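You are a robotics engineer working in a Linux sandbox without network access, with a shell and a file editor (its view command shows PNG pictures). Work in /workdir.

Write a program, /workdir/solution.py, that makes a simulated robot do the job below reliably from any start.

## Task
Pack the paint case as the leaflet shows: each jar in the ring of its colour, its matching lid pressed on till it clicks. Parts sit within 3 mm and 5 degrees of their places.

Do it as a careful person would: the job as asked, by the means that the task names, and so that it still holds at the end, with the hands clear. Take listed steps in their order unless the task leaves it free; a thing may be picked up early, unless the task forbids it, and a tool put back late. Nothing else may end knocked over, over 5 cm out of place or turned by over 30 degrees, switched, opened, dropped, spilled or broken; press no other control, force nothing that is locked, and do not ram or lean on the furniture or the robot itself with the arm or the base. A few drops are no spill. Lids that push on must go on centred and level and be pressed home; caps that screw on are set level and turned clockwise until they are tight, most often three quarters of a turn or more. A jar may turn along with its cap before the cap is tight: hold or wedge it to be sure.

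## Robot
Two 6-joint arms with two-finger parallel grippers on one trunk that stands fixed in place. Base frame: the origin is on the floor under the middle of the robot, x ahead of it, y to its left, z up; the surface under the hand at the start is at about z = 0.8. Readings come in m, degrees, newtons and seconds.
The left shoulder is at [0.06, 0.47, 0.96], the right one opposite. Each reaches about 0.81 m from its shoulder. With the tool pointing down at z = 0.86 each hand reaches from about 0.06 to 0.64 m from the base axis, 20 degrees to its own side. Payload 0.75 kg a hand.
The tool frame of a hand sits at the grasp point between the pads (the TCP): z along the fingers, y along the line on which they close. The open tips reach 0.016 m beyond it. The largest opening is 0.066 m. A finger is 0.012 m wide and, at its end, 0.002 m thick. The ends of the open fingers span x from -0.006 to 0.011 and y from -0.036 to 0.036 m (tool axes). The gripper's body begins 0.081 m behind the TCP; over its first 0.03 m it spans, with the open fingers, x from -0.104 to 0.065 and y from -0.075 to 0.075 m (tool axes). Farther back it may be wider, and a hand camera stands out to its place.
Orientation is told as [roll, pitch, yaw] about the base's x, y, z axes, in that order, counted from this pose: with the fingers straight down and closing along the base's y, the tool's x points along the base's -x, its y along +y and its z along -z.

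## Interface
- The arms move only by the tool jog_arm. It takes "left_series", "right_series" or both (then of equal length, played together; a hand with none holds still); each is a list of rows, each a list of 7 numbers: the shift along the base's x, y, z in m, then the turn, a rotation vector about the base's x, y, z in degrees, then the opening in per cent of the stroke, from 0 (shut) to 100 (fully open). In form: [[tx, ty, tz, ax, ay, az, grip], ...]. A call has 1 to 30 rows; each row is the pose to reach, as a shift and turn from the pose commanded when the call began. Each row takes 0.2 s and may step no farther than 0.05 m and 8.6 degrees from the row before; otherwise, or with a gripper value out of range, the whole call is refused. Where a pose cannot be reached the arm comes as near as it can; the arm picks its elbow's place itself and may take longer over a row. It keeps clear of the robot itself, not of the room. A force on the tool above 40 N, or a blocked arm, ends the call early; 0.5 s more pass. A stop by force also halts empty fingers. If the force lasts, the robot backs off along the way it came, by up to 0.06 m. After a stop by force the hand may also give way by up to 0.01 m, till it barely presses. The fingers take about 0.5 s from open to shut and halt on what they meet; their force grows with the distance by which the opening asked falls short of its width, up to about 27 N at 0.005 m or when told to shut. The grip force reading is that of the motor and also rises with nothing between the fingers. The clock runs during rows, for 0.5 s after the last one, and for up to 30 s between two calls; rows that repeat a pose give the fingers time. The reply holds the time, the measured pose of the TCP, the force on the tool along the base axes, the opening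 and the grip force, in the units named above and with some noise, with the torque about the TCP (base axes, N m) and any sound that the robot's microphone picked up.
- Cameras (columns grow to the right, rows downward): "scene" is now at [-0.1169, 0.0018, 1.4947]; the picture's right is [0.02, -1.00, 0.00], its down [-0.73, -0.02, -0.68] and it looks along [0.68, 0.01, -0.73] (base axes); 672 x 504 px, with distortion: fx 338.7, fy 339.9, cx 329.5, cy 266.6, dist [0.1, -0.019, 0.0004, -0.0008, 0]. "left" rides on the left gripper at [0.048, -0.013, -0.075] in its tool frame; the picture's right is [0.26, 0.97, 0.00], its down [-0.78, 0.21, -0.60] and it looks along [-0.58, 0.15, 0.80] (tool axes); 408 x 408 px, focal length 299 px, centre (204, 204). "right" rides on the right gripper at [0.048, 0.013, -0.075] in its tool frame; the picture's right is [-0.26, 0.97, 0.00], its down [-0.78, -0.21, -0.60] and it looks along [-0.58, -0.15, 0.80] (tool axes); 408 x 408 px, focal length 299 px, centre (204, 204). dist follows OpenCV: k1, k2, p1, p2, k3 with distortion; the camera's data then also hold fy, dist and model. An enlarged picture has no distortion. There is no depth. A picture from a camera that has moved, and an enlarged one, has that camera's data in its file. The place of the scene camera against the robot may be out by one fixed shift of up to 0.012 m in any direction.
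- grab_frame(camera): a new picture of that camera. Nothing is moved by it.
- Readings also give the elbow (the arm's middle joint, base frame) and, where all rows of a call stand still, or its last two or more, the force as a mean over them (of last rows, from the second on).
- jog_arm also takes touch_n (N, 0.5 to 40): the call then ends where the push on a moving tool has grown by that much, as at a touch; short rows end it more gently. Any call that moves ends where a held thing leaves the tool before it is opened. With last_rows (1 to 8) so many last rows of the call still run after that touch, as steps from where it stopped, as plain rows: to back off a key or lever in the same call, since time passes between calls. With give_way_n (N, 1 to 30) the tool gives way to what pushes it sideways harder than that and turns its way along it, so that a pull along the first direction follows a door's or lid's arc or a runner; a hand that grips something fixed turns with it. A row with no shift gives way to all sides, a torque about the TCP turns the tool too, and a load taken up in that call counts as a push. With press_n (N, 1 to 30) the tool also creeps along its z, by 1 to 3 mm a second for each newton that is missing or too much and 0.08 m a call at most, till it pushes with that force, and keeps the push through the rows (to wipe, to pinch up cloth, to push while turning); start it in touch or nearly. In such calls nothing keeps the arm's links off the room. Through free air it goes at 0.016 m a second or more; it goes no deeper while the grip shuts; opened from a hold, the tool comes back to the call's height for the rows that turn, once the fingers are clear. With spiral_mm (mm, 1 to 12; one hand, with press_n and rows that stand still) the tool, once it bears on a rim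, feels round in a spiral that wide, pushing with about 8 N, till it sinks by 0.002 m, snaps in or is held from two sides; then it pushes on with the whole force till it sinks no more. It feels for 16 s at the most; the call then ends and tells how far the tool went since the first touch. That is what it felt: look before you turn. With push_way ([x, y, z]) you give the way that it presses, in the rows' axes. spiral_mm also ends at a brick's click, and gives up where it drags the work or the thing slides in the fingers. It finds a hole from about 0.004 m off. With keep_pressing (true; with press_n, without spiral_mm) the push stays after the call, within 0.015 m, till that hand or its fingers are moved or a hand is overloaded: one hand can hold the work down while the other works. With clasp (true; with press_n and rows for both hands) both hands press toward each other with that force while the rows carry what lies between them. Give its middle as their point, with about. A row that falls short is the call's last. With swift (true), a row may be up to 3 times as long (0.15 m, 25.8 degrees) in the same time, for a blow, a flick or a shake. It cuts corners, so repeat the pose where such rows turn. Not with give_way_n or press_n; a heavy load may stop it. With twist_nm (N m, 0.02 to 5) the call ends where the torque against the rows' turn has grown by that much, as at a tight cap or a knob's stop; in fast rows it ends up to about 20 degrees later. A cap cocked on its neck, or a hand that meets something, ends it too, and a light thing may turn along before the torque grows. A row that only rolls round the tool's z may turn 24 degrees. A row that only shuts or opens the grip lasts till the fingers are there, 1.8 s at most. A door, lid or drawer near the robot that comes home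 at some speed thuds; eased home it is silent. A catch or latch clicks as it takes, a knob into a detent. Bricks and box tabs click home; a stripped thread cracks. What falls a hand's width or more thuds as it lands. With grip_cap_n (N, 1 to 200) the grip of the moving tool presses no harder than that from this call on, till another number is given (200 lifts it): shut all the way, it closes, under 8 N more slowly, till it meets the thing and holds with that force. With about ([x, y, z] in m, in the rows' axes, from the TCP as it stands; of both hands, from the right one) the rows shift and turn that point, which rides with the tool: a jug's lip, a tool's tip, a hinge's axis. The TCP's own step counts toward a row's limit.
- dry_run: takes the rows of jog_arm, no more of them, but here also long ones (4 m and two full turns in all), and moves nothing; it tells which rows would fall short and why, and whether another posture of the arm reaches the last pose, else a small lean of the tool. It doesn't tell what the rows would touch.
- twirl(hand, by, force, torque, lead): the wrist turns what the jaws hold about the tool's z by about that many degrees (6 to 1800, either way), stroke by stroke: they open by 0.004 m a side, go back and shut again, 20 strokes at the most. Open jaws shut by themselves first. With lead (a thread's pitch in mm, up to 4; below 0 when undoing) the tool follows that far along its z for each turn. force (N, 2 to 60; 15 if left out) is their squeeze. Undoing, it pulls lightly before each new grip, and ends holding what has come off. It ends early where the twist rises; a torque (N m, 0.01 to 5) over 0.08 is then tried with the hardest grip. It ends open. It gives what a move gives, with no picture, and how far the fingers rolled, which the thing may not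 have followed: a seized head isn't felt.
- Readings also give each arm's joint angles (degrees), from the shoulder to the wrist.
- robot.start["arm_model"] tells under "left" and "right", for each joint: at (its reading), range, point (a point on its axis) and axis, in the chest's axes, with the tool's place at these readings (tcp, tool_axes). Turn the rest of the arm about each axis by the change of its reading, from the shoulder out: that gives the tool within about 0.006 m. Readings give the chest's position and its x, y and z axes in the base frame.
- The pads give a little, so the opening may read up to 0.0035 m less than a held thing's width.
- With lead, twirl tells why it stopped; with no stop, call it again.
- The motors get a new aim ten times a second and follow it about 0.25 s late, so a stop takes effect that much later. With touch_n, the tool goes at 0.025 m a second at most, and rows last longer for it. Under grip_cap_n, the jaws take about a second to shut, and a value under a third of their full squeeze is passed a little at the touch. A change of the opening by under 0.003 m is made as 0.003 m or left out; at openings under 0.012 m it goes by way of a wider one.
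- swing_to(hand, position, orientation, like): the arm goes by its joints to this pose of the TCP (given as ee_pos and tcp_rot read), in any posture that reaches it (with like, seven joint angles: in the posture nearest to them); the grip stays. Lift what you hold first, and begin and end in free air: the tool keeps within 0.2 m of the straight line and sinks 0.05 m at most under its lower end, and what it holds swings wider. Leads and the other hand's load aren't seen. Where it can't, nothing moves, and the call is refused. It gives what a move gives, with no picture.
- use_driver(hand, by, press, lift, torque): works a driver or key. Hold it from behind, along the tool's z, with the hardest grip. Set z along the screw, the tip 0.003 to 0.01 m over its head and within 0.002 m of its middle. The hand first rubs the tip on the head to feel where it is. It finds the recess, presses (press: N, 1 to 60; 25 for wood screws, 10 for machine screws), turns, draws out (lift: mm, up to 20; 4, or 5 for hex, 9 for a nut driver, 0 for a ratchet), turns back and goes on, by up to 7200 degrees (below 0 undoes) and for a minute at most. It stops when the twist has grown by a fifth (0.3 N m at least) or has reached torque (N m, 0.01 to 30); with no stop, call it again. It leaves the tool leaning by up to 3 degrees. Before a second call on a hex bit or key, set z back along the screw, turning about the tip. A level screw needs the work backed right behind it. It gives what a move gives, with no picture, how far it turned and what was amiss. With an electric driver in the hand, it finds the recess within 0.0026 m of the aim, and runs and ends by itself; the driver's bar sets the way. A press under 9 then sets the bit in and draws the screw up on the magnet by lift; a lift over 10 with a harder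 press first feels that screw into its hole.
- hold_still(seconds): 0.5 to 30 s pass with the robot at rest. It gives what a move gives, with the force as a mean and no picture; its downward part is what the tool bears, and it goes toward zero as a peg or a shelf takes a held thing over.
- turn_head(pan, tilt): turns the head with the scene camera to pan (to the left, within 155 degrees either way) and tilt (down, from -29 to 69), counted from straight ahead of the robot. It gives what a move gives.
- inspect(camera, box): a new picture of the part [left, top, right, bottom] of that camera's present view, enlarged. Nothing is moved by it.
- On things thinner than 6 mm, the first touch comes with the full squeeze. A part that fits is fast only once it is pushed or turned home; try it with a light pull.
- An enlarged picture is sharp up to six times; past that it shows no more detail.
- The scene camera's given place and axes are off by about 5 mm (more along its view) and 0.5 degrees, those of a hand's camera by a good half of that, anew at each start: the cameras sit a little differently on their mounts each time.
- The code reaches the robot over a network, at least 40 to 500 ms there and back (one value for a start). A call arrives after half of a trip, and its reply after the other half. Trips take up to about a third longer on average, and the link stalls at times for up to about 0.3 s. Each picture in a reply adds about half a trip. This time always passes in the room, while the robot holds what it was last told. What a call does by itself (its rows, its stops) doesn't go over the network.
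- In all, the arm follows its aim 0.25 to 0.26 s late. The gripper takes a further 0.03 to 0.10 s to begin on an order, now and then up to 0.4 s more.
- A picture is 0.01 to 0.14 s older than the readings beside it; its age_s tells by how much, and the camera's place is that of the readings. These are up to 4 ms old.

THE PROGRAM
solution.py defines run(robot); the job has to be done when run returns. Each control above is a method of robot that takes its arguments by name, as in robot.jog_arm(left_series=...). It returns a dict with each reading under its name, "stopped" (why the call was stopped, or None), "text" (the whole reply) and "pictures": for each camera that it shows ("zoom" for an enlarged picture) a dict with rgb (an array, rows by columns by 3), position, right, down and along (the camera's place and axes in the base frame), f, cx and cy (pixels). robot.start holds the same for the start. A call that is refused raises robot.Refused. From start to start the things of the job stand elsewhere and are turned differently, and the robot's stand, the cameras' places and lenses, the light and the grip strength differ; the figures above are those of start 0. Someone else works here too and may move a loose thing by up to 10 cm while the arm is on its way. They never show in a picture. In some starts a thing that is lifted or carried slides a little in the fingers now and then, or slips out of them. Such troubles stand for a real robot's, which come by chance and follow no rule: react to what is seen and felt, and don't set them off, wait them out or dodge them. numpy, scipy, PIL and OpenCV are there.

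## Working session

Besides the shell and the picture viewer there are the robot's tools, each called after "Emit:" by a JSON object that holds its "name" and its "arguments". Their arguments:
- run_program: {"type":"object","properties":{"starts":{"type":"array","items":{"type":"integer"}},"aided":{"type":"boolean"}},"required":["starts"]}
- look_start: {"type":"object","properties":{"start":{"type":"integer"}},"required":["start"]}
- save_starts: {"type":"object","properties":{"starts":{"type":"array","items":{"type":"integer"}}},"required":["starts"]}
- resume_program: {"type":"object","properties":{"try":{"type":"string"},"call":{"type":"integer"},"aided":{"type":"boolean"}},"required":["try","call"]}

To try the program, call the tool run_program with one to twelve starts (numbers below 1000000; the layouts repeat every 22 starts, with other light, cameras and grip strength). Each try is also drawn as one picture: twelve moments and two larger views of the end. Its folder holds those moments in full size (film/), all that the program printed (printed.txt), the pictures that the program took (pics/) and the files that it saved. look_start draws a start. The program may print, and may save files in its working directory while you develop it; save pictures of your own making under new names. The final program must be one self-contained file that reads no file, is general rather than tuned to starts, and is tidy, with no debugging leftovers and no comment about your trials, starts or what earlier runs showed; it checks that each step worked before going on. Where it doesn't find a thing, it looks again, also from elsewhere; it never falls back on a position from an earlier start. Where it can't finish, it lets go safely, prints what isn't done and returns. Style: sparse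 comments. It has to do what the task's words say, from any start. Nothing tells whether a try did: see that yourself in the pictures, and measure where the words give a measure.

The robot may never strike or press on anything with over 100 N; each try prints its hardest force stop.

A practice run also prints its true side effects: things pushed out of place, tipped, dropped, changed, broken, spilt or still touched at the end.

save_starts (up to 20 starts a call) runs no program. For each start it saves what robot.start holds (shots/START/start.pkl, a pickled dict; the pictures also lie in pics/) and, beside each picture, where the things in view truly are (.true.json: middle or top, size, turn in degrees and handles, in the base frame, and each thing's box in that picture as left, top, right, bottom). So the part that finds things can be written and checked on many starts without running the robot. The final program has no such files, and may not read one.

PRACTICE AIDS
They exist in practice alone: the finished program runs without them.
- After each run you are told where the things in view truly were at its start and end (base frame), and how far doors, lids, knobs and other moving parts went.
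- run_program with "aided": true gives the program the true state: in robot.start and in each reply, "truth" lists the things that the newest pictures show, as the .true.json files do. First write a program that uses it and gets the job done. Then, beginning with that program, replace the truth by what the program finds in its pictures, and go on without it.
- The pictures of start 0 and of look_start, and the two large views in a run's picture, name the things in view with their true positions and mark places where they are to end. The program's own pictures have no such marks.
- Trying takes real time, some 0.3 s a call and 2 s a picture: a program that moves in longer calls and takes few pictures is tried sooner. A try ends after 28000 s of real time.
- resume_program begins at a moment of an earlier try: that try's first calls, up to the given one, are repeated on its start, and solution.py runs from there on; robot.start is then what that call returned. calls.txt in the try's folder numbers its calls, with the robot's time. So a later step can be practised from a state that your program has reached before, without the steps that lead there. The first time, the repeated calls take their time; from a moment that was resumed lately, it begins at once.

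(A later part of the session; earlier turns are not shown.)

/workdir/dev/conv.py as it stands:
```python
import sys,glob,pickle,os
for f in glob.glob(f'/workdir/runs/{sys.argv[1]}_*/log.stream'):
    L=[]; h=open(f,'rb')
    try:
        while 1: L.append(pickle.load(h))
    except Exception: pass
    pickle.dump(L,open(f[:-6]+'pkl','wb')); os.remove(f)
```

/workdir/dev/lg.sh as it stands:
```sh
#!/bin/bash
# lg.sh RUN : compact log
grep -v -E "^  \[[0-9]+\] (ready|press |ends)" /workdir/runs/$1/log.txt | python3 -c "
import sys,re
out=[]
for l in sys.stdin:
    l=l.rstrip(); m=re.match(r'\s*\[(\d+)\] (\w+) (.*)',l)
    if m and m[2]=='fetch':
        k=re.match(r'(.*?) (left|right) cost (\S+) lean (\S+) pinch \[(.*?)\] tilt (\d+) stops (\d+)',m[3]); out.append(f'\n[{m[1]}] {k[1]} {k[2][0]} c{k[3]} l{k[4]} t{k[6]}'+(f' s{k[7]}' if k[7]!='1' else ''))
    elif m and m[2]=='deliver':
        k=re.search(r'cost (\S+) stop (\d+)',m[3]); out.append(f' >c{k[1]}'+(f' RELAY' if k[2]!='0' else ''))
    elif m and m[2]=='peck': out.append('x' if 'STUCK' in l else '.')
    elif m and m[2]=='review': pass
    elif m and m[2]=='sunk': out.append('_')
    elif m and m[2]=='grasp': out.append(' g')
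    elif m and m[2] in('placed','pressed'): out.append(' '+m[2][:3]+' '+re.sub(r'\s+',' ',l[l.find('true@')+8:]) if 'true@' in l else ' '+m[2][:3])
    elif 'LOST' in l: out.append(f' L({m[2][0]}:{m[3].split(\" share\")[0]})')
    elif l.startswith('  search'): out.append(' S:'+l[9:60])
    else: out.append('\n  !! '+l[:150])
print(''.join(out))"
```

```bash
cd /workdir; python3 dev/conv.py 040 >/dev/null 2>&1; for s in 2005 2016 2017 2018; do echo "== $s"; dev/lg.sh 040_start$s | cut -c1-200; done
```

```text
== 2005
 S:s soap [(0.33, 0, (337, -269)), (0.3, 20, (336, -25 S:s soap [(0.33, 1, (337, -269)), (0.33, 0, (337, -26 S:r soap [(0.52, 1, (338, -271)), (0.52, 0, (336, -27 S:r cup [(0.56, 17, (355, -359)), (0.
[31] pale divider r c0.7 l8 t0 g >c0.6xx._ pla [ 0.05 -0.25 -0. ] tilt 0
[70] dark divider r c0.4 l16 t1 g
  !!   [80] swing dark divider 0.32/0.71 0.08/0.71 0.09/0.67 0.12/0.66 0.14/0.68 0.20/0.69 0.32/0.71 0.19/0.69 0.13/0.76 0.18/0.87 0.10/0.87 0.09/0.81 >c0.1..._ pla  [-0.17 0.05 -0. ] tilt 0
[102] muller r c1.3 l32 t0 g >c0.5._
  !!   [126] foot muller [ 1.66 -0.14 -0.05 -0.73 -1.11  0.  ] true@126 [0.3  0.85 0.45] tilt 3_
  !!   [130] foot muller [ 0.5  -0.31 -0.09 -0.14 -0.58  0.  ] true@130 [-0.73 -0.12  0.45] tilt 2 pla  [ 0.23 -1.15 -0.55] tilt 0
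[133] bottle r c0.7 l16 t1 g >c0.5xx._
  !!   [169] foot bottle [-0.52  1.71  0.53  0.13 -0.13  0.  ] true@169 [-1.6   2.75 -0.1 ] tilt 0_
  !!   [173] foot bottle [ 1.07 -3.13  1.28 -1.43 -0.97  0.  ] true@173 [ 0.26 -1.32  0.9 ] tilt 2_
  !!   [178] foot bottle [-0.01 -1.69  0.9  -0.46 -0.15  0.  ] true@178 [-0.7  -0.28 -0.1 ] tilt 0_
  !!   [184] foot bottle [1.22 1.25 1.09 0.52 0.18 0.  ] true@184 [ 1.37  1.65 -0.1 ] tilt 1_
  !!   [190] foot bottle [ 2.35 -0.61  1.01 -0.66 -0.68  0.  ] true@190 [ 1.33  0.65 -0.1 ] tilt 1_
  !!   [194] foot bottle [ 0.64 -2.21  0.68 -0.26  0.07  0.  ] true@194 [ 0.3  -0.32 -0.1 ] tilt 0 pla  [ 0.26 -1.32 -0.1 ] tilt 0
[197] cup r c0.7 l16 t17 g >c0.6._
  !!   [220] foot cup [ 0.52  0.06  1.39  0.1  -0.16  0.  ] true@220 [-0.19 -0.18  0.5 ] tilt 1 pla  [ 0.81 -0.21 0.5 ] tilt 0
[223] soap r c0.1 l8 t0 g >c0.4._
  !!   [247] foot soap [ 0.67  0.12  0.32  0.06 -1.08  0.14] true@247 [-0.12  0.66 -0.  ] tilt 0 pla  [-0.12 0.66 -0. ] tilt 0
[255] muller r c1.3 l32 t0 g >c0.5._
  !!   [279] foot muller [-0.91 -0.72  0.35 -0.4  -0.14  0.  ] true@279 [-1.73 -0.08  0.45] tilt 1_
  !!   [283] foot muller [ 0.49  0.39  0.5  -0.24 -0.27  0.  ] true@283 [0.3  0.85 0.45] tilt 2 pla  [ 0.27 -0.15 -0.55] tilt 0
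[286] red jar l c0.4 l16 t0 g
  !!   [297] swing red jar 0.42/0.97 0.09/0.96 0.11/0.98 0.13/1.00 0.11/0.99 0.27/0.97 0.42/0.97 0.42/0.97 0.08/0.97 0.13/0.97 0.17/1.00 0.20/1.00 >c0.2._ pla  [ 0.12 0.16 -0. ] tilt 0
[311] white jar l c0.0 l0 t0 g >c0.0._ pla  [-0.98 -0.76 -0. ] tilt 0
[334] blue jar l c0.0 l0 t1 g >c0.0._ pla  [-0.11 1.15 -0. ] tilt 0
[358] green jar l c0.0 l0 t0
  !!   [361] lag green jar 28 3.3 g >c0.0._ pla  [-1.18 0.21 -0. ] tilt 0
[391] yellow jar l c8.5 l112 t91 s208 g >c6.2 RELAY_
[414] yellow jar l c2.8 l40 t89 g >c1.0._ pla  [-0.91 0.22 -0. ] tilt 0
[450] black jar l c9.0 l112 t90 s199 g >c7.0 RELAY_
[473] black jar l c3.6 l40 t89 g >c1.4._ pla  [-0.11 0.12 -0. ] tilt 0
[499] red lid l c1.0 l16 t1 g >c0.3. pla  [-1. 0.78 1.7 ] tilt 0 pre  [-1.01 0.76 -0.3 ] tilt 0
[536] yellow lid l c0.4 l8 t3 g >c0.1. pla  [-0.67 0.08 1.7 ] tilt 0 pre  [-0.71 -0.92 -0.3 ] tilt 0
[571] black lid l c0.3 l8 t0 g >c0.1
  !!   [583] swing black lid 0.47/0.96 0.25/0.89 0.29/0.91 0.32/0.95 0.30/0.95 0.46/0.96 0.47/0.96 0.47/0.95 0.19/0.94 0.14/0.90 0.30/0.90 0.31/0.90. pla pre
[608] white lid l c0.2 l0 t1 g >c0.0. pla  [-0.96 0.23 1.7 ] tilt 0 pre  [-0.96 0.23 -0.3 ] tilt 0
[644] blue lid l c0.2 l0 t4 g >c0.0. pla pre
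[680] green lid l c0.2 l0 t0 g >c0.0. pla pre
  !! The case is packed.
  !! END calls 724 t=1510 clock=1082 283820
== 2016
 S:l blue lid [(0.75, 37, (282, 123)), (0.75, 21, (280
[24] pale divider r c0.1 l0 t0 L(r:bottle) L(r:bottle) g >c0.0._ pla [ 0.05 0.25 -0. ] tilt 0
[52] dark divider r c0.1 l0 t1 g >c0.0..._ pla [ 0.15 -1.01 -0. ] tilt 0
[83] muller r c0.0 l0 t1 g >c0.0._
  !!   [107] foot muller [ 0.21 -0.67  0.01 -0.27  0.    0.  ] true@107 [-0.14 -0.82 -0.55] tilt 1 pla  [-0.11 -1.82 -0.55] tilt 0
[110] bottle r c0.0 l0 t0 g >c0.0._
  !!   [134] foot bottle [ 2.41  0.57  1.53 -0.42 -0.61  0.  ] true@134 [ 1.85  0.41 -0.1 ] tilt 1_
  !!   [139] foot bottle [ 0.74 -0.69  1.95 -0.1  -0.1   0.  ] true@139 [-0.11 -0.66 -0.1 ] tilt 1 pla  [ 0.89 -0.62 -0.1 ] tilt 0
[142] cup r c0.0 l0 t0 g >c0.1._
  !!   [166] foot cup [ 0.52  1.6   1.05 -0.01 -0.26  0.  ] true@166 [0.22 1.15 0.5 ] tilt 0_
  !!   [171] foot cup [ 1.3  -0.23  1.95 -1.52 -2.45  0.  ] true@171 [0.25 0.15 1.5 ] tilt 3_
  !!   [176] foot cup [ 0.37 -2.31  1.22 -0.27 -0.29  0.  ] true@176 [-0.68 -1.88  0.5 ] tilt 0_
  !!   [181] swing cup 0.48/0.97 0.17/0.99 0.28/0.98 0.35/0.97 0.35/0.97 0.16/0.92 0.48/0.97 0.47/0.97 0.11/0.92 0.18/0.91 0.26/0.92 0.21/0.89
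  !!   [181] foot cup [-0.06 -1.59  1.14 -0.31 -0.12  0.  ] true@181 [-0.68 -1.88  0.5 ] tilt 0_
  !!   [186] swing cup 0.47/0.96 0.17/0.99 0.28/0.98 0.36/0.98 0.35/0.97 0.16/0.92 0.47/0.96 0.47/0.96 0.17/0.93 0.11/0.86 0.23/0.88 0.24/0.89
  !!   [186] foot cup [ 1.33  0.82  1.12 -0.08 -0.22  0.  ] true@186 [0.25 0.15 0.5 ] tilt 0 pla  [0.22 1.15 0.5 ] tilt 0
[189] soap r c0.0 l0 t2 g >c0.0._
  !!   [213] foot soap [ 0.2   0.8   0.22  0.08 -0.2   0.45] true@213 [ 0.29  0.32 -0.  ] tilt 0 pla  [ 0.29 0.32 -0. ] tilt 0
[221] white jar l c0.3 l16 t0 g
  !!   [231] swing white jar 0.34/0.98 0.09/0.98 0.10/0.97 0.08/0.97 0.13/1.00 0.21/0.98 0.34/0.98 0.20/0.96 0.17/0.96 0.16/0.97 0.14/1.00 0.13/0.98 >c0.1
  !!   [233] swing white jar 0.48/0.98 0.20/0.97 0.21/0.96 0.13/0.97 0.09/0.95 0.36/0.98 0.48/0.98 0.35/0.97 0.23/0.97 0.23/0.97 0.24/1.00 0.24/0.97
  !!   [236] swing white jar 0.47/0.97 0.20/0.97 0.22/0.97 0.11/0.96 0.10/0.98 0.35/0.98 0.47/0.97 0.35/0.97 0.18/0.96 0.19/0.97 0.25/0.97 0.25/0.97._ pla  [-0.18 -0.17 -0. ] tilt 0
[245] green jar l c0.1 l8 t1 g >c0.0._ pla  [ 0.09 -1.21 -0. ] tilt 0
[269] black jar l c1.4 l32 t0 g >c0.6
  !!   [281] swing black jar 0.47/0.98 0.12/0.97 0.12/0.96 0.12/1.00 0.11/0.96 0.19/0.95 0.47/0.98 0.24/0.98 0.25/0.97 0.17/0.97 0.20/1.00 0.22/0.94._ pla  [ 1.12 -0.12 -0. ] tilt 0
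[293] yellow jar l c1.0 l24 t0 g
  !!   [303] swing yellow jar 0.47/0.98 0.06/0.97 0.08/0.97 0.11/0.96 0.13/0.97 0.44/0.98 0.47/0.98 0.31/0.98 0.12/0.98 0.18/0.97 0.18/0.97 0.20/0.96 >c0.6._ pla  [-1.15 -0.18 -0. ] tilt 0
[317] red jar l c2.7 l32 t1 g
  !!   [327] swing red jar 0.38/0.98 0.12/0.96 0.12/0.97 0.07/0.99 0.11/0.97 0.20/0.97 0.38/0.98 0.11/0.97 0.14/0.97 0.16/0.96 0.18/0.97 0.20/0.95 >c1.8._ pla  [-0.08 -1.12 -0. ] tilt 0
[341] blue jar l c0.5 l16 t0 g >c0.3.
  !! the blue jar is caught on the way down >c0.4._ pla  [ 1.08 -0.15 -0. ] tilt 0
[376] white lid l c0.8 l16 t5 g >c0.2. pla  [-0.36 -0.78 1.7 ] tilt 0 pre  [-0.36 -0.8 -0.3 ] tilt 0
[415] green lid l c0.3 l8 t0 g >c0.0. pla pre
[453] black lid l c2.2 l32 t0 g >c0.6x. pla pre
[497] yellow lid l c1.7 l24 t2 g >c0.8. pla  [-0.13 0.02 1.7 ] tilt 0 pre  [ 0.87 0.05 -0.3 ] tilt 0
[538] red lid r c2.4 l32 t1 g >c0.5. pla  [-0.24 0.08 1.7 ] tilt 0 pre  [-0.24 0.08 -0.3 ] tilt 0
[575] blue lid l c1.1 l16 t24 g
  !!   [587] swing blue lid 0.45/0.94 0.31/0.91 0.27/0.94 0.23/0.94 0.24/0.94 0.41/0.94 0.45/0.94 0.37/0.93 0.22/0.94 0.33/0.93 0.31/0.93 0.32/0.93 >c0.5x. pla pre
  !! The case is packed.
  !! END calls 628 t=1339 clock=964 270500
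== 2017
 S:r muller [(0.79, 16, (540, -396)), (0.79, 16, (540, S:l blue lid [(0.68, 20, (424, 275)), (0.68, 20, (424
[27] pale divider r c1.6 l24 t0 g >c1.0
  !!   [40] swing pale divider 0.34/0.75 0.10/0.74 0.10/0.73 0.10/0.75 0.11/0.72 0.33/0.74 0.34/0.75 0.34/0.75 0.33/0.77 0.10/0.84 0.20/0.80 0.22/0.73
  !!   [43] swing pale divider 0.33/0.75 0.08/0.72 0.13/0.73 0.13/0.74 0.10/0.72 0.32/0.74 0.33/0.75 0.33/0.75 0.29/0.75 0.07/0.84 0.19/0.78 0.18/0.78.
  !!   [47] swing pale divider 0.32/0.75 0.06/0.71 0.11/0.72 0.14/0.74 0.12/0.72 0.31/0.75 0.32/0.75 0.32/0.75 0.22/0.75 0.07/0.81 0.14/0.78 0.16/0.75_ pla [ 1. -0. -0.] tilt 0
[55] dark divider r c1.5 l24 t1
  !!   [58] lag dark divider 28 4.4 g >c0.6..._ pla [-0.33 0.26 -0. ] tilt 0
[87] muller r c1.9 l40 t16 g >c0.9
  !!   [100] swing muller 0.41/0.89 0.09/0.88 0.12/0.89 0.11/0.91 0.09/0.95 0.42/0.90 0.41/0.89 0.20/0.83 0.17/0.74 0.16/0.73 0.15/0.78 0.04/0.90
  !!   [103] swing muller 0.44/0.89 0.06/0.91 0.14/0.87 0.14/0.91 0.10/0.94 0.13/0.96 0.44/0.89 0.44/0.89 0.18/0.74 0.15/0.74 0.16/0.79 0.04/0.90._
  !!   [112] foot muller [-1.68 -0.   -0.04  0.38  0.54  0.  ] true@112 [-1.99 -1.    0.45] tilt 2_
  !!   [117] foot muller [1.39 1.47 0.18 0.62 0.06 0.  ] true@117 [ 1.01 -0.    0.45] tilt 2_
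  !!   [122] foot muller [-0.52 -0.76  0.51  0.09  0.25  0.  ] true@122 [ 0.01 -2.    0.45] tilt 2 pla  [ 0.01 -3. -0.55] tilt 0
[125] muller r c2.3 l40 t0 g
  !!   [135] swing muller 0.43/0.89 0.06/0.91 0.14/0.91 0.10/0.93 0.08/0.95 0.13/0.97 0.43/0.89 0.43/0.89 0.19/0.73 0.14/0.73 0.10/0.80 0.02/0.91 >c1.0
  !!   [137] swing muller 0.44/0.89 0.06/0.90 0.13/0.87 0.11/0.94 0.10/0.95 0.25/0.91 0.44/0.89 0.44/0.89 0.16/0.72 0.14/0.74 0.14/0.77 0.02/0.93
  !!   [140] swing muller 0.42/0.90 0.07/0.90 0.17/0.88 0.12/0.92 0.09/0.95 0.24/0.92 0.42/0.90 0.42/0.90 0.18/0.77 0.13/0.70 0.15/0.78 0.03/0.92x._
  !!   [152] foot muller [-1.11  0.58  1.2   0.84  0.84  0.  ] true@152 [ 0.01 -1.    0.45] tilt 1_
  !!   [157] foot muller [ 0.58  0.28  0.37 -0.07 -0.25  0.  ] true@157 [ 1.01 -0.    0.45] tilt 2 pla  [ 2.01 -1. -0.55] tilt 0
[160] muller r c2.3 l40 t0 g
  !! the right arm was stopped: stopped in row 10 (right hand): the held thing left the tool; the commanded pose is now the measured one S:s muller [(0.62, 1, (577, -10)), (0.62, 1, (573, -1 S:r mulle
[181] muller r c2.4 l40 t1 g
  !!   [191] swing muller 0.43/0.90 0.06/0.92 0.16/0.91 0.12/0.91 0.09/0.96 0.42/0.90 0.43/0.90 0.43/0.90 0.20/0.73 0.16/0.72 0.12/0.80 0.02/0.91 >c1.0
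  !!   [193] swing muller 0.44/0.90 0.06/0.90 0.17/0.90 0.11/0.92 0.09/0.95 0.24/0.93 0.44/0.90 0.16/0.86 0.18/0.74 0.13/0.73 0.14/0.78 0.02/0.92._
  !!   [205] foot muller [-0.18  1.55  0.16  0.37 -0.06  0.  ] true@205 [0.01 1.   0.45] tilt 2_
  !!   [210] foot muller [-2.23  2.6  -0.66  1.79  1.34  0.  ] true@210 [-0.99  1.   -0.55] tilt 0_
  !!   [216] swing muller 0.41/0.83 0.10/0.89 0.11/0.87 0.17/0.85 0.12/0.88 0.26/0.87 0.41/0.83 0.23/0.78 0.20/0.71 0.15/0.73 0.14/0.79 0.07/0.91
  !!   [216] foot muller [ 0.69 -0.52 -0.04  0.44  0.2   0.  ] true@216 [ 1.01 -1.   -0.55] tilt 1 pla  [ 1.01 -2. -0.55] tilt 0
[219] bottle r c1.3 l32 t1 g >c0.5
  !!   [231] swing bottle 0.42/0.86 0.12/0.80 0.13/0.81 0.18/0.86 0.19/0.94 0.20/0.95 0.42/0.86 0.29/0.87 0.17/0.73 0.14/0.71 0.10/0.78 0.03/0.82
  !!   [234] swing bottle 0.42/0.86 0.11/0.78 0.16/0.81 0.15/0.86 0.18/0.94 0.22/0.95 0.42/0.86 0.30/0.87 0.17/0.70 0.15/0.72 0.11/0.77 0.05/0.81._
  !!   [243] foot bottle [ 1.31  0.02  0.62 -0.43 -0.45  0.  ] true@243 [ 1.01  2.   -0.1 ] tilt 1_
  !!   [247] foot bottle [-0.56 -3.15  0.72 -1.05 -0.42  0.  ] true@247 [ 0.01 -1.   -0.1 ] tilt 1_
  !!   [253] foot bottle [ 1.25  0.25  1.43 -0.06 -0.21  0.  ] true@253 [ 1.01  1.   -0.1 ] tilt 1_
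  !!   [258] foot bottle [ 0.59 -1.83  0.68 -0.63 -0.42  0.  ] true@258 [ 1.01  0.   -0.1 ] tilt 1_
  !!   [264] foot bottle [ 0.44  0.86  0.92 -0.42 -0.16  0.  ] true@264 [ 1.01  2.   -0.1 ] tilt 1 pla  [ 1.01 2. -0.1 ] tilt 0
[267] bottle r c1.4 l32 t0 g
  !!   [277] swing bottle 0.43/0.87 0.12/0.79 0.15/0.79 0.14/0.85 0.17/0.94 0.21/0.96 0.43/0.87 0.34/0.87 0.18/0.74 0.19/0.74 0.08/0.78 0.06/0.82 >c0.5
  !!   [279] swing bottle 0.43/0.87 0.14/0.80 0.19/0.81 0.16/0.86 0.24/0.94 0.23/0.94 0.43/0.87 0.30/0.86 0.20/0.73 0.16/0.74 0.11/0.77 0.05/0.82
  !!   [282] swing bottle 0.42/0.87 0.14/0.76 0.15/0.80 0.15/0.86 0.18/0.94 0.23/0.96 0.42/0.87 0.31/0.86 0.17/0.74 0.18/0.72 0.11/0.76 0.05/0.81xx
  !!   [293] swing bottle 0.39/0.87 0.14/0.77 0.18/0.80 0.15/0.85 0.17/0.94 0.23/0.96 0.39/0.87 0.31/0.86 0.16/0.74 0.18/0.73 0.09/0.77 0.05/0.82x._
  !!   [306] foot bottle [ 2.01 -1.3   0.61 -1.   -0.54  0.  ] true@306 [ 2.01  1.   -0.1 ] tilt 1_
  !!   [310] foot bottle [ 0.74 -0.1   0.67 -0.83 -0.51  0.  ] true@310 [ 1.01  2.   -0.1 ] tilt 1 pla  [ 0.01 2. -0.1 ] tilt 0
[313] cup r c1.1 l24 t0 g
  !!   [323] swing cup 0.46/0.97 0.16/0.98 0.11/0.98 0.14/0.99 0.11/0.98 0.29/0.98 0.46/0.97 0.39/0.97 0.17/0.89 0.23/0.80 0.19/0.84 0.14/0.87 >c0.6
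  !!   [325] swing cup 0.42/0.98 0.14/0.97 0.11/0.99 0.12/0.99 0.11/0.99 0.25/0.98 0.42/0.98 0.42/0.98 0.26/0.89 0.22/0.85 0.21/0.83 0.17/0.88
  !!   [328] swing cup 0.41/0.98 0.17/0.98 0.11/0.98 0.11/0.99 0.17/0.98 0.30/0.98 0.41/0.98 0.41/0.98 0.24/0.90 0.22/0.83 0.21/0.84 0.19/0.89._
  !!   [337] swing cup 0.35/0.92 0.14/0.97 0.17/0.98 0.12/0.98 0.15/0.97 0.22/0.92 0.35/0.92 0.35/0.92 0.14/0.88 0.24/0.78 0.15/0.81 0.15/0.93
  !!   [337] foot cup [ 0.17  0.23  1.62 -0.23 -0.31  0.  ] true@337 [0.  0.  0.5] tilt 0 pla  [0. 0. 0.5] tilt 0
[340] soap r c0.8 l16 t3 g >c0.9._
  !!   [364] foot soap [0.97 0.88 0.14 0.2  0.28 0.07] true@364 [ 1.  1. -0.] tilt 0_
  !!   [369] foot soap [ 0.23  0.05  1.44  0.1  -0.31 -0.13] true@369 [ 0. -0.  1.] tilt 1 pla  [ 1. -1. -0.] tilt 0
[377] muller l c2.6 l40 t1 g >c1.2xx._
  !!   [411] swing muller 0.38/0.89 0.12/0.89 0.23/0.81 0.24/0.81 0.12/0.85 0.39/0.89 0.38/0.89 0.23/0.79 0.15/0.79 0.15/0.75 0.15/0.81 0.06/0.94
  !!   [411] foot muller [ 0.22  1.89 -0.17  0.21  0.04  0.  ] true@411 [0.01 1.   0.45] tilt 2_
  !!   [415] swing muller 0.38/0.88 0.12/0.88 0.20/0.87 0.20/0.87 0.12/0.87 0.37/0.88 0.38/0.88 0.23/0.79 0.20/0.74 0.14/0.75 0.14/0.79 0.03/0.92
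  !!   [415] foot muller [ 0.87  1.94 -0.53  2.13 -1.1   0.  ] true@415 [ 1.01  0.   -0.55] tilt 0_
  !!   [421] swing muller 0.36/0.88 0.12/0.89 0.23/0.84 0.21/0.86 0.12/0.86 0.35/0.88 0.36/0.88 0.22/0.84 0.18/0.74 0.13/0.75 0.16/0.80 0.06/0.94
  !!   [421] foot muller [ 1.24 -0.46 -0.16 -0.18  0.07  0.  ] true@421 [ 1.01 -1.    0.45] tilt 3_
  !!   [425] swing muller 0.38/0.86 0.14/0.88 0.22/0.88 0.18/0.84 0.11/0.88 0.27/0.87 0.38/0.86 0.22/0.78 0.17/0.73 0.14/0.75 0.16/0.79 0.08/0.92
  !!   [425] foot muller [-1.12  1.02 -0.45  0.99 -0.23  0.  ] true@425 [-0.99 -0.    0.45] tilt 2_
  !!   [431] swing muller 0.37/0.87 0.13/0.90 0.23/0.87 0.15/0.87 0.12/0.89 0.36/0.87 0.37/0.87 0.21/0.80 0.18/0.73 0.14/0.75 0.15/0.79 0.07/0.92
  !!   [431] foot muller [ 0.15 -1.09  0.69  1.   -1.02  0.  ] true@431 [ 0.01 -2.    1.45] tilt 2 pla  [ 0.01 -3. -0.55] tilt 0
[434] muller l c2.4 l40 t0 g >c1.1._
  !!   [458] swing muller 0.40/0.87 0.14/0.88 0.22/0.88 0.22/0.84 0.12/0.85 0.39/0.87 0.40/0.87 0.22/0.78 0.22/0.74 0.14/0.75 0.16/0.82 0.08/0.92
  !!   [458] foot muller [-0.03  1.66 -0.35  1.52 -0.64  0.  ] true@458 [ 0.01  0.   -0.55] tilt 1_
  !!   [463] swing muller 0.39/0.89 0.12/0.89 0.11/0.89 0.20/0.89 0.12/0.84 0.20/0.90 0.39/0.89 0.23/0.78 0.19/0.72 0.15/0.73 0.15/0.79 0.08/0.93
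  !!   [463] foot muller [ 0.6   0.32 -0.02  0.21 -0.14  0.  ] true@463 [ 1.01 -1.    0.45] tilt 3 pla  [ 0.01 -2. -0.55] tilt 0
[466] red jar l c1.2 l24 t0 g
  !!   [476] swing red jar 0.47/0.97 0.08/0.97 0.10/0.98 0.09/1.00 0.12/0.97 0.46/0.97 0.47/0.97 0.47/0.97 0.15/0.96 0.13/0.98 0.14/1.00 0.16/1.00 >c0.7x._ pla  [-0. 0. -0.] tilt 0
[494] yellow jar l c0.6 l16 t0 L(l:green jar)
  !!   [501] lag yellow jar 0 3.4 g >c0.4._ pla  [-1. -0. -0.] tilt 0
[518] black jar l c0.4 l16 t1 g
  !!   [528] swing black jar 0.46/0.97 0.13/0.96 0.13/0.97 0.10/0.95 0.16/0.95 0.18/0.97 0.46/0.97 0.26/0.97 0.09/0.97 0.14/0.97 0.17/0.97 0.19/0.95 >c0.2._ pla  [-0. -0. -0.] tilt 0
[542] white jar l c0.3 l16 t1 g
  !!   [552] swing white jar 0.36/0.97 0.11/0.97 0.10/0.97 0.12/0.96 0.14/0.97 0.27/0.97 0.36/0.97 0.26/0.97 0.14/0.98 0.16/0.97 0.09/0.97 0.14/0.94 >c0.1
  !!   [557] swing white jar 0.46/0.97 0.19/0.97 0.21/0.97 0.15/0.97 0.20/0.98 0.27/0.97 0.46/0.97 0.32/0.97 0.23/0.98 0.23/0.97 0.20/0.97 0.27/0.98._ pla  [-0. 1. -0.] tilt 0
[566] blue jar l c0.1 l8 t1 g >c0.0._ pla  [-0. -0. -0.] tilt 0
[590] green jar l c0.1 l8 t0 g >c0.0._ pla  [-0. 1. -0.] tilt 0
[614] red lid l c1.8 l24 t1 g >c0.7x. pla  [-0.59 0.49 1.7 ] tilt 0 pre  [-0.59 0.47 -0.3 ] tilt 0
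[655] yellow lid l c0.9 l16 t4 g >c0.5x. pla  [1.02 0.52 1.7 ] tilt 0 pre  [ 1.02 -0.48 -0.3 ] tilt 0
[696] black lid l c0.8 l16 t1 g >c0.2. pla pre
[732] white lid l c0.6 l8 t4 g >c0.3
  !!   [747] swing white lid 0.42/0.94 0.39/0.90 0.31/0.92 0.31/0.94 0.33/0.96 0.44/0.94 0.42/0.94 0.44/0.94 0.28/0.94 0.16/0.85 0.41/0.88 0.39/0.87. pla  [-0.96 -0.64 1.7 ] tilt 0 pre  [-0.97 -0.62 -
[768] blue lid l c0.8 l16 t21 g >c0.2. pla pre
[805] green lid l c0.2 l0 t0 g >c0.0. pla pre
  !! The case is packed.
  !! END calls 850 t=2016 clock=1468 279356
== 2018
 S:r cup [(0.65, 17, (263, -331)), (0.64, 16, (262, -3 S:l red jar [(0.64, 55, (490, 394)), (0.63, 55, (490, S:l white lid [(0.7, 40, (281, 374)), (0.7, 34, (279,
[29] pale divider r c0.1 l0 t0 g >c0.0._ pla [-0.98 -0.39 -0. ] tilt 0
[57] dark divider r c0.1 l0 t1 g >c0.0..._ pla [ 0.08 -0.27 0. ] tilt 0
[88] muller r c0.0 l0 t1 g >c0.0._
  !!   [112] foot muller [ 0.1  -0.05 -0.92 -0.04  0.01  0.  ] true@112 [-0.57 -0.92 -0.55] tilt 0 pla  [-0.57 -0.92 -0.55] tilt 0
[115] bottle r c0.0 l0 t0 g >c0.0._
  !!   [139] foot bottle [0.67 0.2  0.45 0.38 0.02 0.  ] true@139 [ 0.42  0.18 -0.1 ] tilt 0 pla  [ 1.42 0.19 -0.1 ] tilt 0
[142] cup r c0.1 l8 t15 g
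  !!   [152] swing cup 0.44/0.98 0.12/0.96 0.18/0.99 0.25/0.99 0.25/0.98 0.39/0.98 0.44/0.98 0.25/0.98 0.09/0.98 0.07/0.93 0.14/0.88 0.17/0.84 >c0.0._
  !!   [166] foot cup [ 0.21 -0.53  0.43 -0.09 -0.06  0.  ] true@166 [ 0.64 -0.91  0.5 ] tilt 0 pla  [ 0.64 -0.91 0.5 ] tilt 0
[169] soap r c0.0 l0 t1
  !! the soap has to be taken in another way S:r soap [(0.83, 17, (274, -460)), (0.59, 17, (273, -
[173] soap r c0.1 l0 t7
  !! the soap has to be taken in another way
[175] soap r c0.3 l16 t12 g >c0.3._
  !!   [199] foot soap [-0.49 -0.08 -0.2  -0.26  1.6   0.17] true@199 [ 1.64 -0.81 -0.  ] tilt 1 pla  [ 0.64 -0.83 -0. ] tilt 0
[207] yellow jar l c0.3 l8 t0 g >c0.3._ pla  [ 0.42 0.93 -0. ] tilt 0
[231] white jar l c0.0 l0 t1 g >c0.0._ pla  [-0.58 -0.1 -0. ] tilt 0
[254] green jar l c0.0 l0 t0 g >c0.0._ pla  [-1.46 -0.12 -0. ] tilt 0
[278] blue jar l c0.1 l8 t1 g >c0.0._ pla  [-1.45 -0.11 -0. ] tilt 0
[302] black jar l c0.3 l16 t1 g >c0.1._ pla  [-1.44 -0.1 -0. ] tilt 0
[334] red jar l c5.5 l48 t49 s136 g >c2.6
  !!   [347] swing red jar 0.38/0.88 0.09/0.94 0.10/0.99 0.11/0.96 0.08/0.94 0.19/0.92 0.38/0.88 0.38/0.88 0.29/0.89 0.11/0.89 0.14/0.90 0.10/0.95
  !!   [350] swing red jar 0.39/0.82 0.07/0.98 0.08/0.92 0.07/0.92 0.09/0.92 0.39/0.81 0.39/0.82 0.39/0.82 0.07/0.82 0.10/0.85 0.15/0.85 0.10/0.90xx
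  !!   [360] swing red jar 0.37/0.81 0.08/0.94 0.08/0.92 0.08/0.91 0.09/0.91 0.11/0.88 0.37/0.81 0.37/0.81 0.06/0.80 0.09/0.84 0.15/0.83 0.08/0.86xx
  !!   [370] swing red jar 0.36/0.81 0.07/0.93 0.06/0.97 0.07/0.92 0.09/0.91 0.36/0.81 0.36/0.81 0.35/0.81 0.08/0.81 0.10/0.85 0.14/0.83 0.10/0.88xxxx
  !!   [390] swing red jar 0.39/0.78 0.10/0.93 0.09/0.85 0.07/0.90 0.09/0.90 0.39/0.78 0.39/0.78 0.40/0.78 0.06/0.77 0.14/0.82 0.12/0.79 0.15/0.78xxxx
  !! the red jar does not go in >c5.2 RELAY
  !!   [412] swing red jar 0.48/0.97 0.08/1.00 0.09/0.99 0.06/0.96 0.06/0.96 0.44/0.98 0.48/0.97 0.36/0.95 0.06/0.97 0.18/0.97 0.17/0.96 0.22/0.95_
[420] red jar l c0.8 l24 t0 g >c0.3._ pla  [ 0.42 0.94 -0. ] tilt 0
[444] yellow lid l c0.6 l8 t5 g >c0.2. pla  [-0.2 0.73 1.7 ] tilt 0 pre  [-0.21 0.73 -0.3 ] tilt 0
[482] white lid l c1.4 l32 t39 g
  !!   [493] swing white lid 0.31/0.97 0.13/0.99 0.12/1.00 0.16/0.98 0.25/0.99 0.26/0.97 0.31/0.97 0.31/0.97 0.29/0.97 0.24/0.99 0.19/0.97 0.18/0.98 >c0.5
  !!   [495] swing white lid 0.45/0.99 0.17/0.96 0.27/0.91 0.30/0.95 0.46/0.96 0.47/0.99 0.45/0.99 0.53/0.97 0.54/0.97 0.25/0.97 0.18/0.92 0.13/0.89. pla  [-0.21 0.72 1.7 ] tilt 0 pre  [-0.21 0.72 -0.
[518] red lid l c1.2 l24 t4 g >c0.3x. pla  [-0.58 1.14 1.7 ] tilt 0 pre  [-0.56 0.14 -0.3 ] tilt 0
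[559] green lid l c0.2 l0 t0 g >c0.0. pla pre
[596] blue lid l c0.3 l0 t4 g >c0.1. pla pre
[634] black lid l c0.7 l16 t4 g >c0.1. pla pre
  !! The case is packed.
  !! END calls 680 t=1454 clock=1020 269932
```

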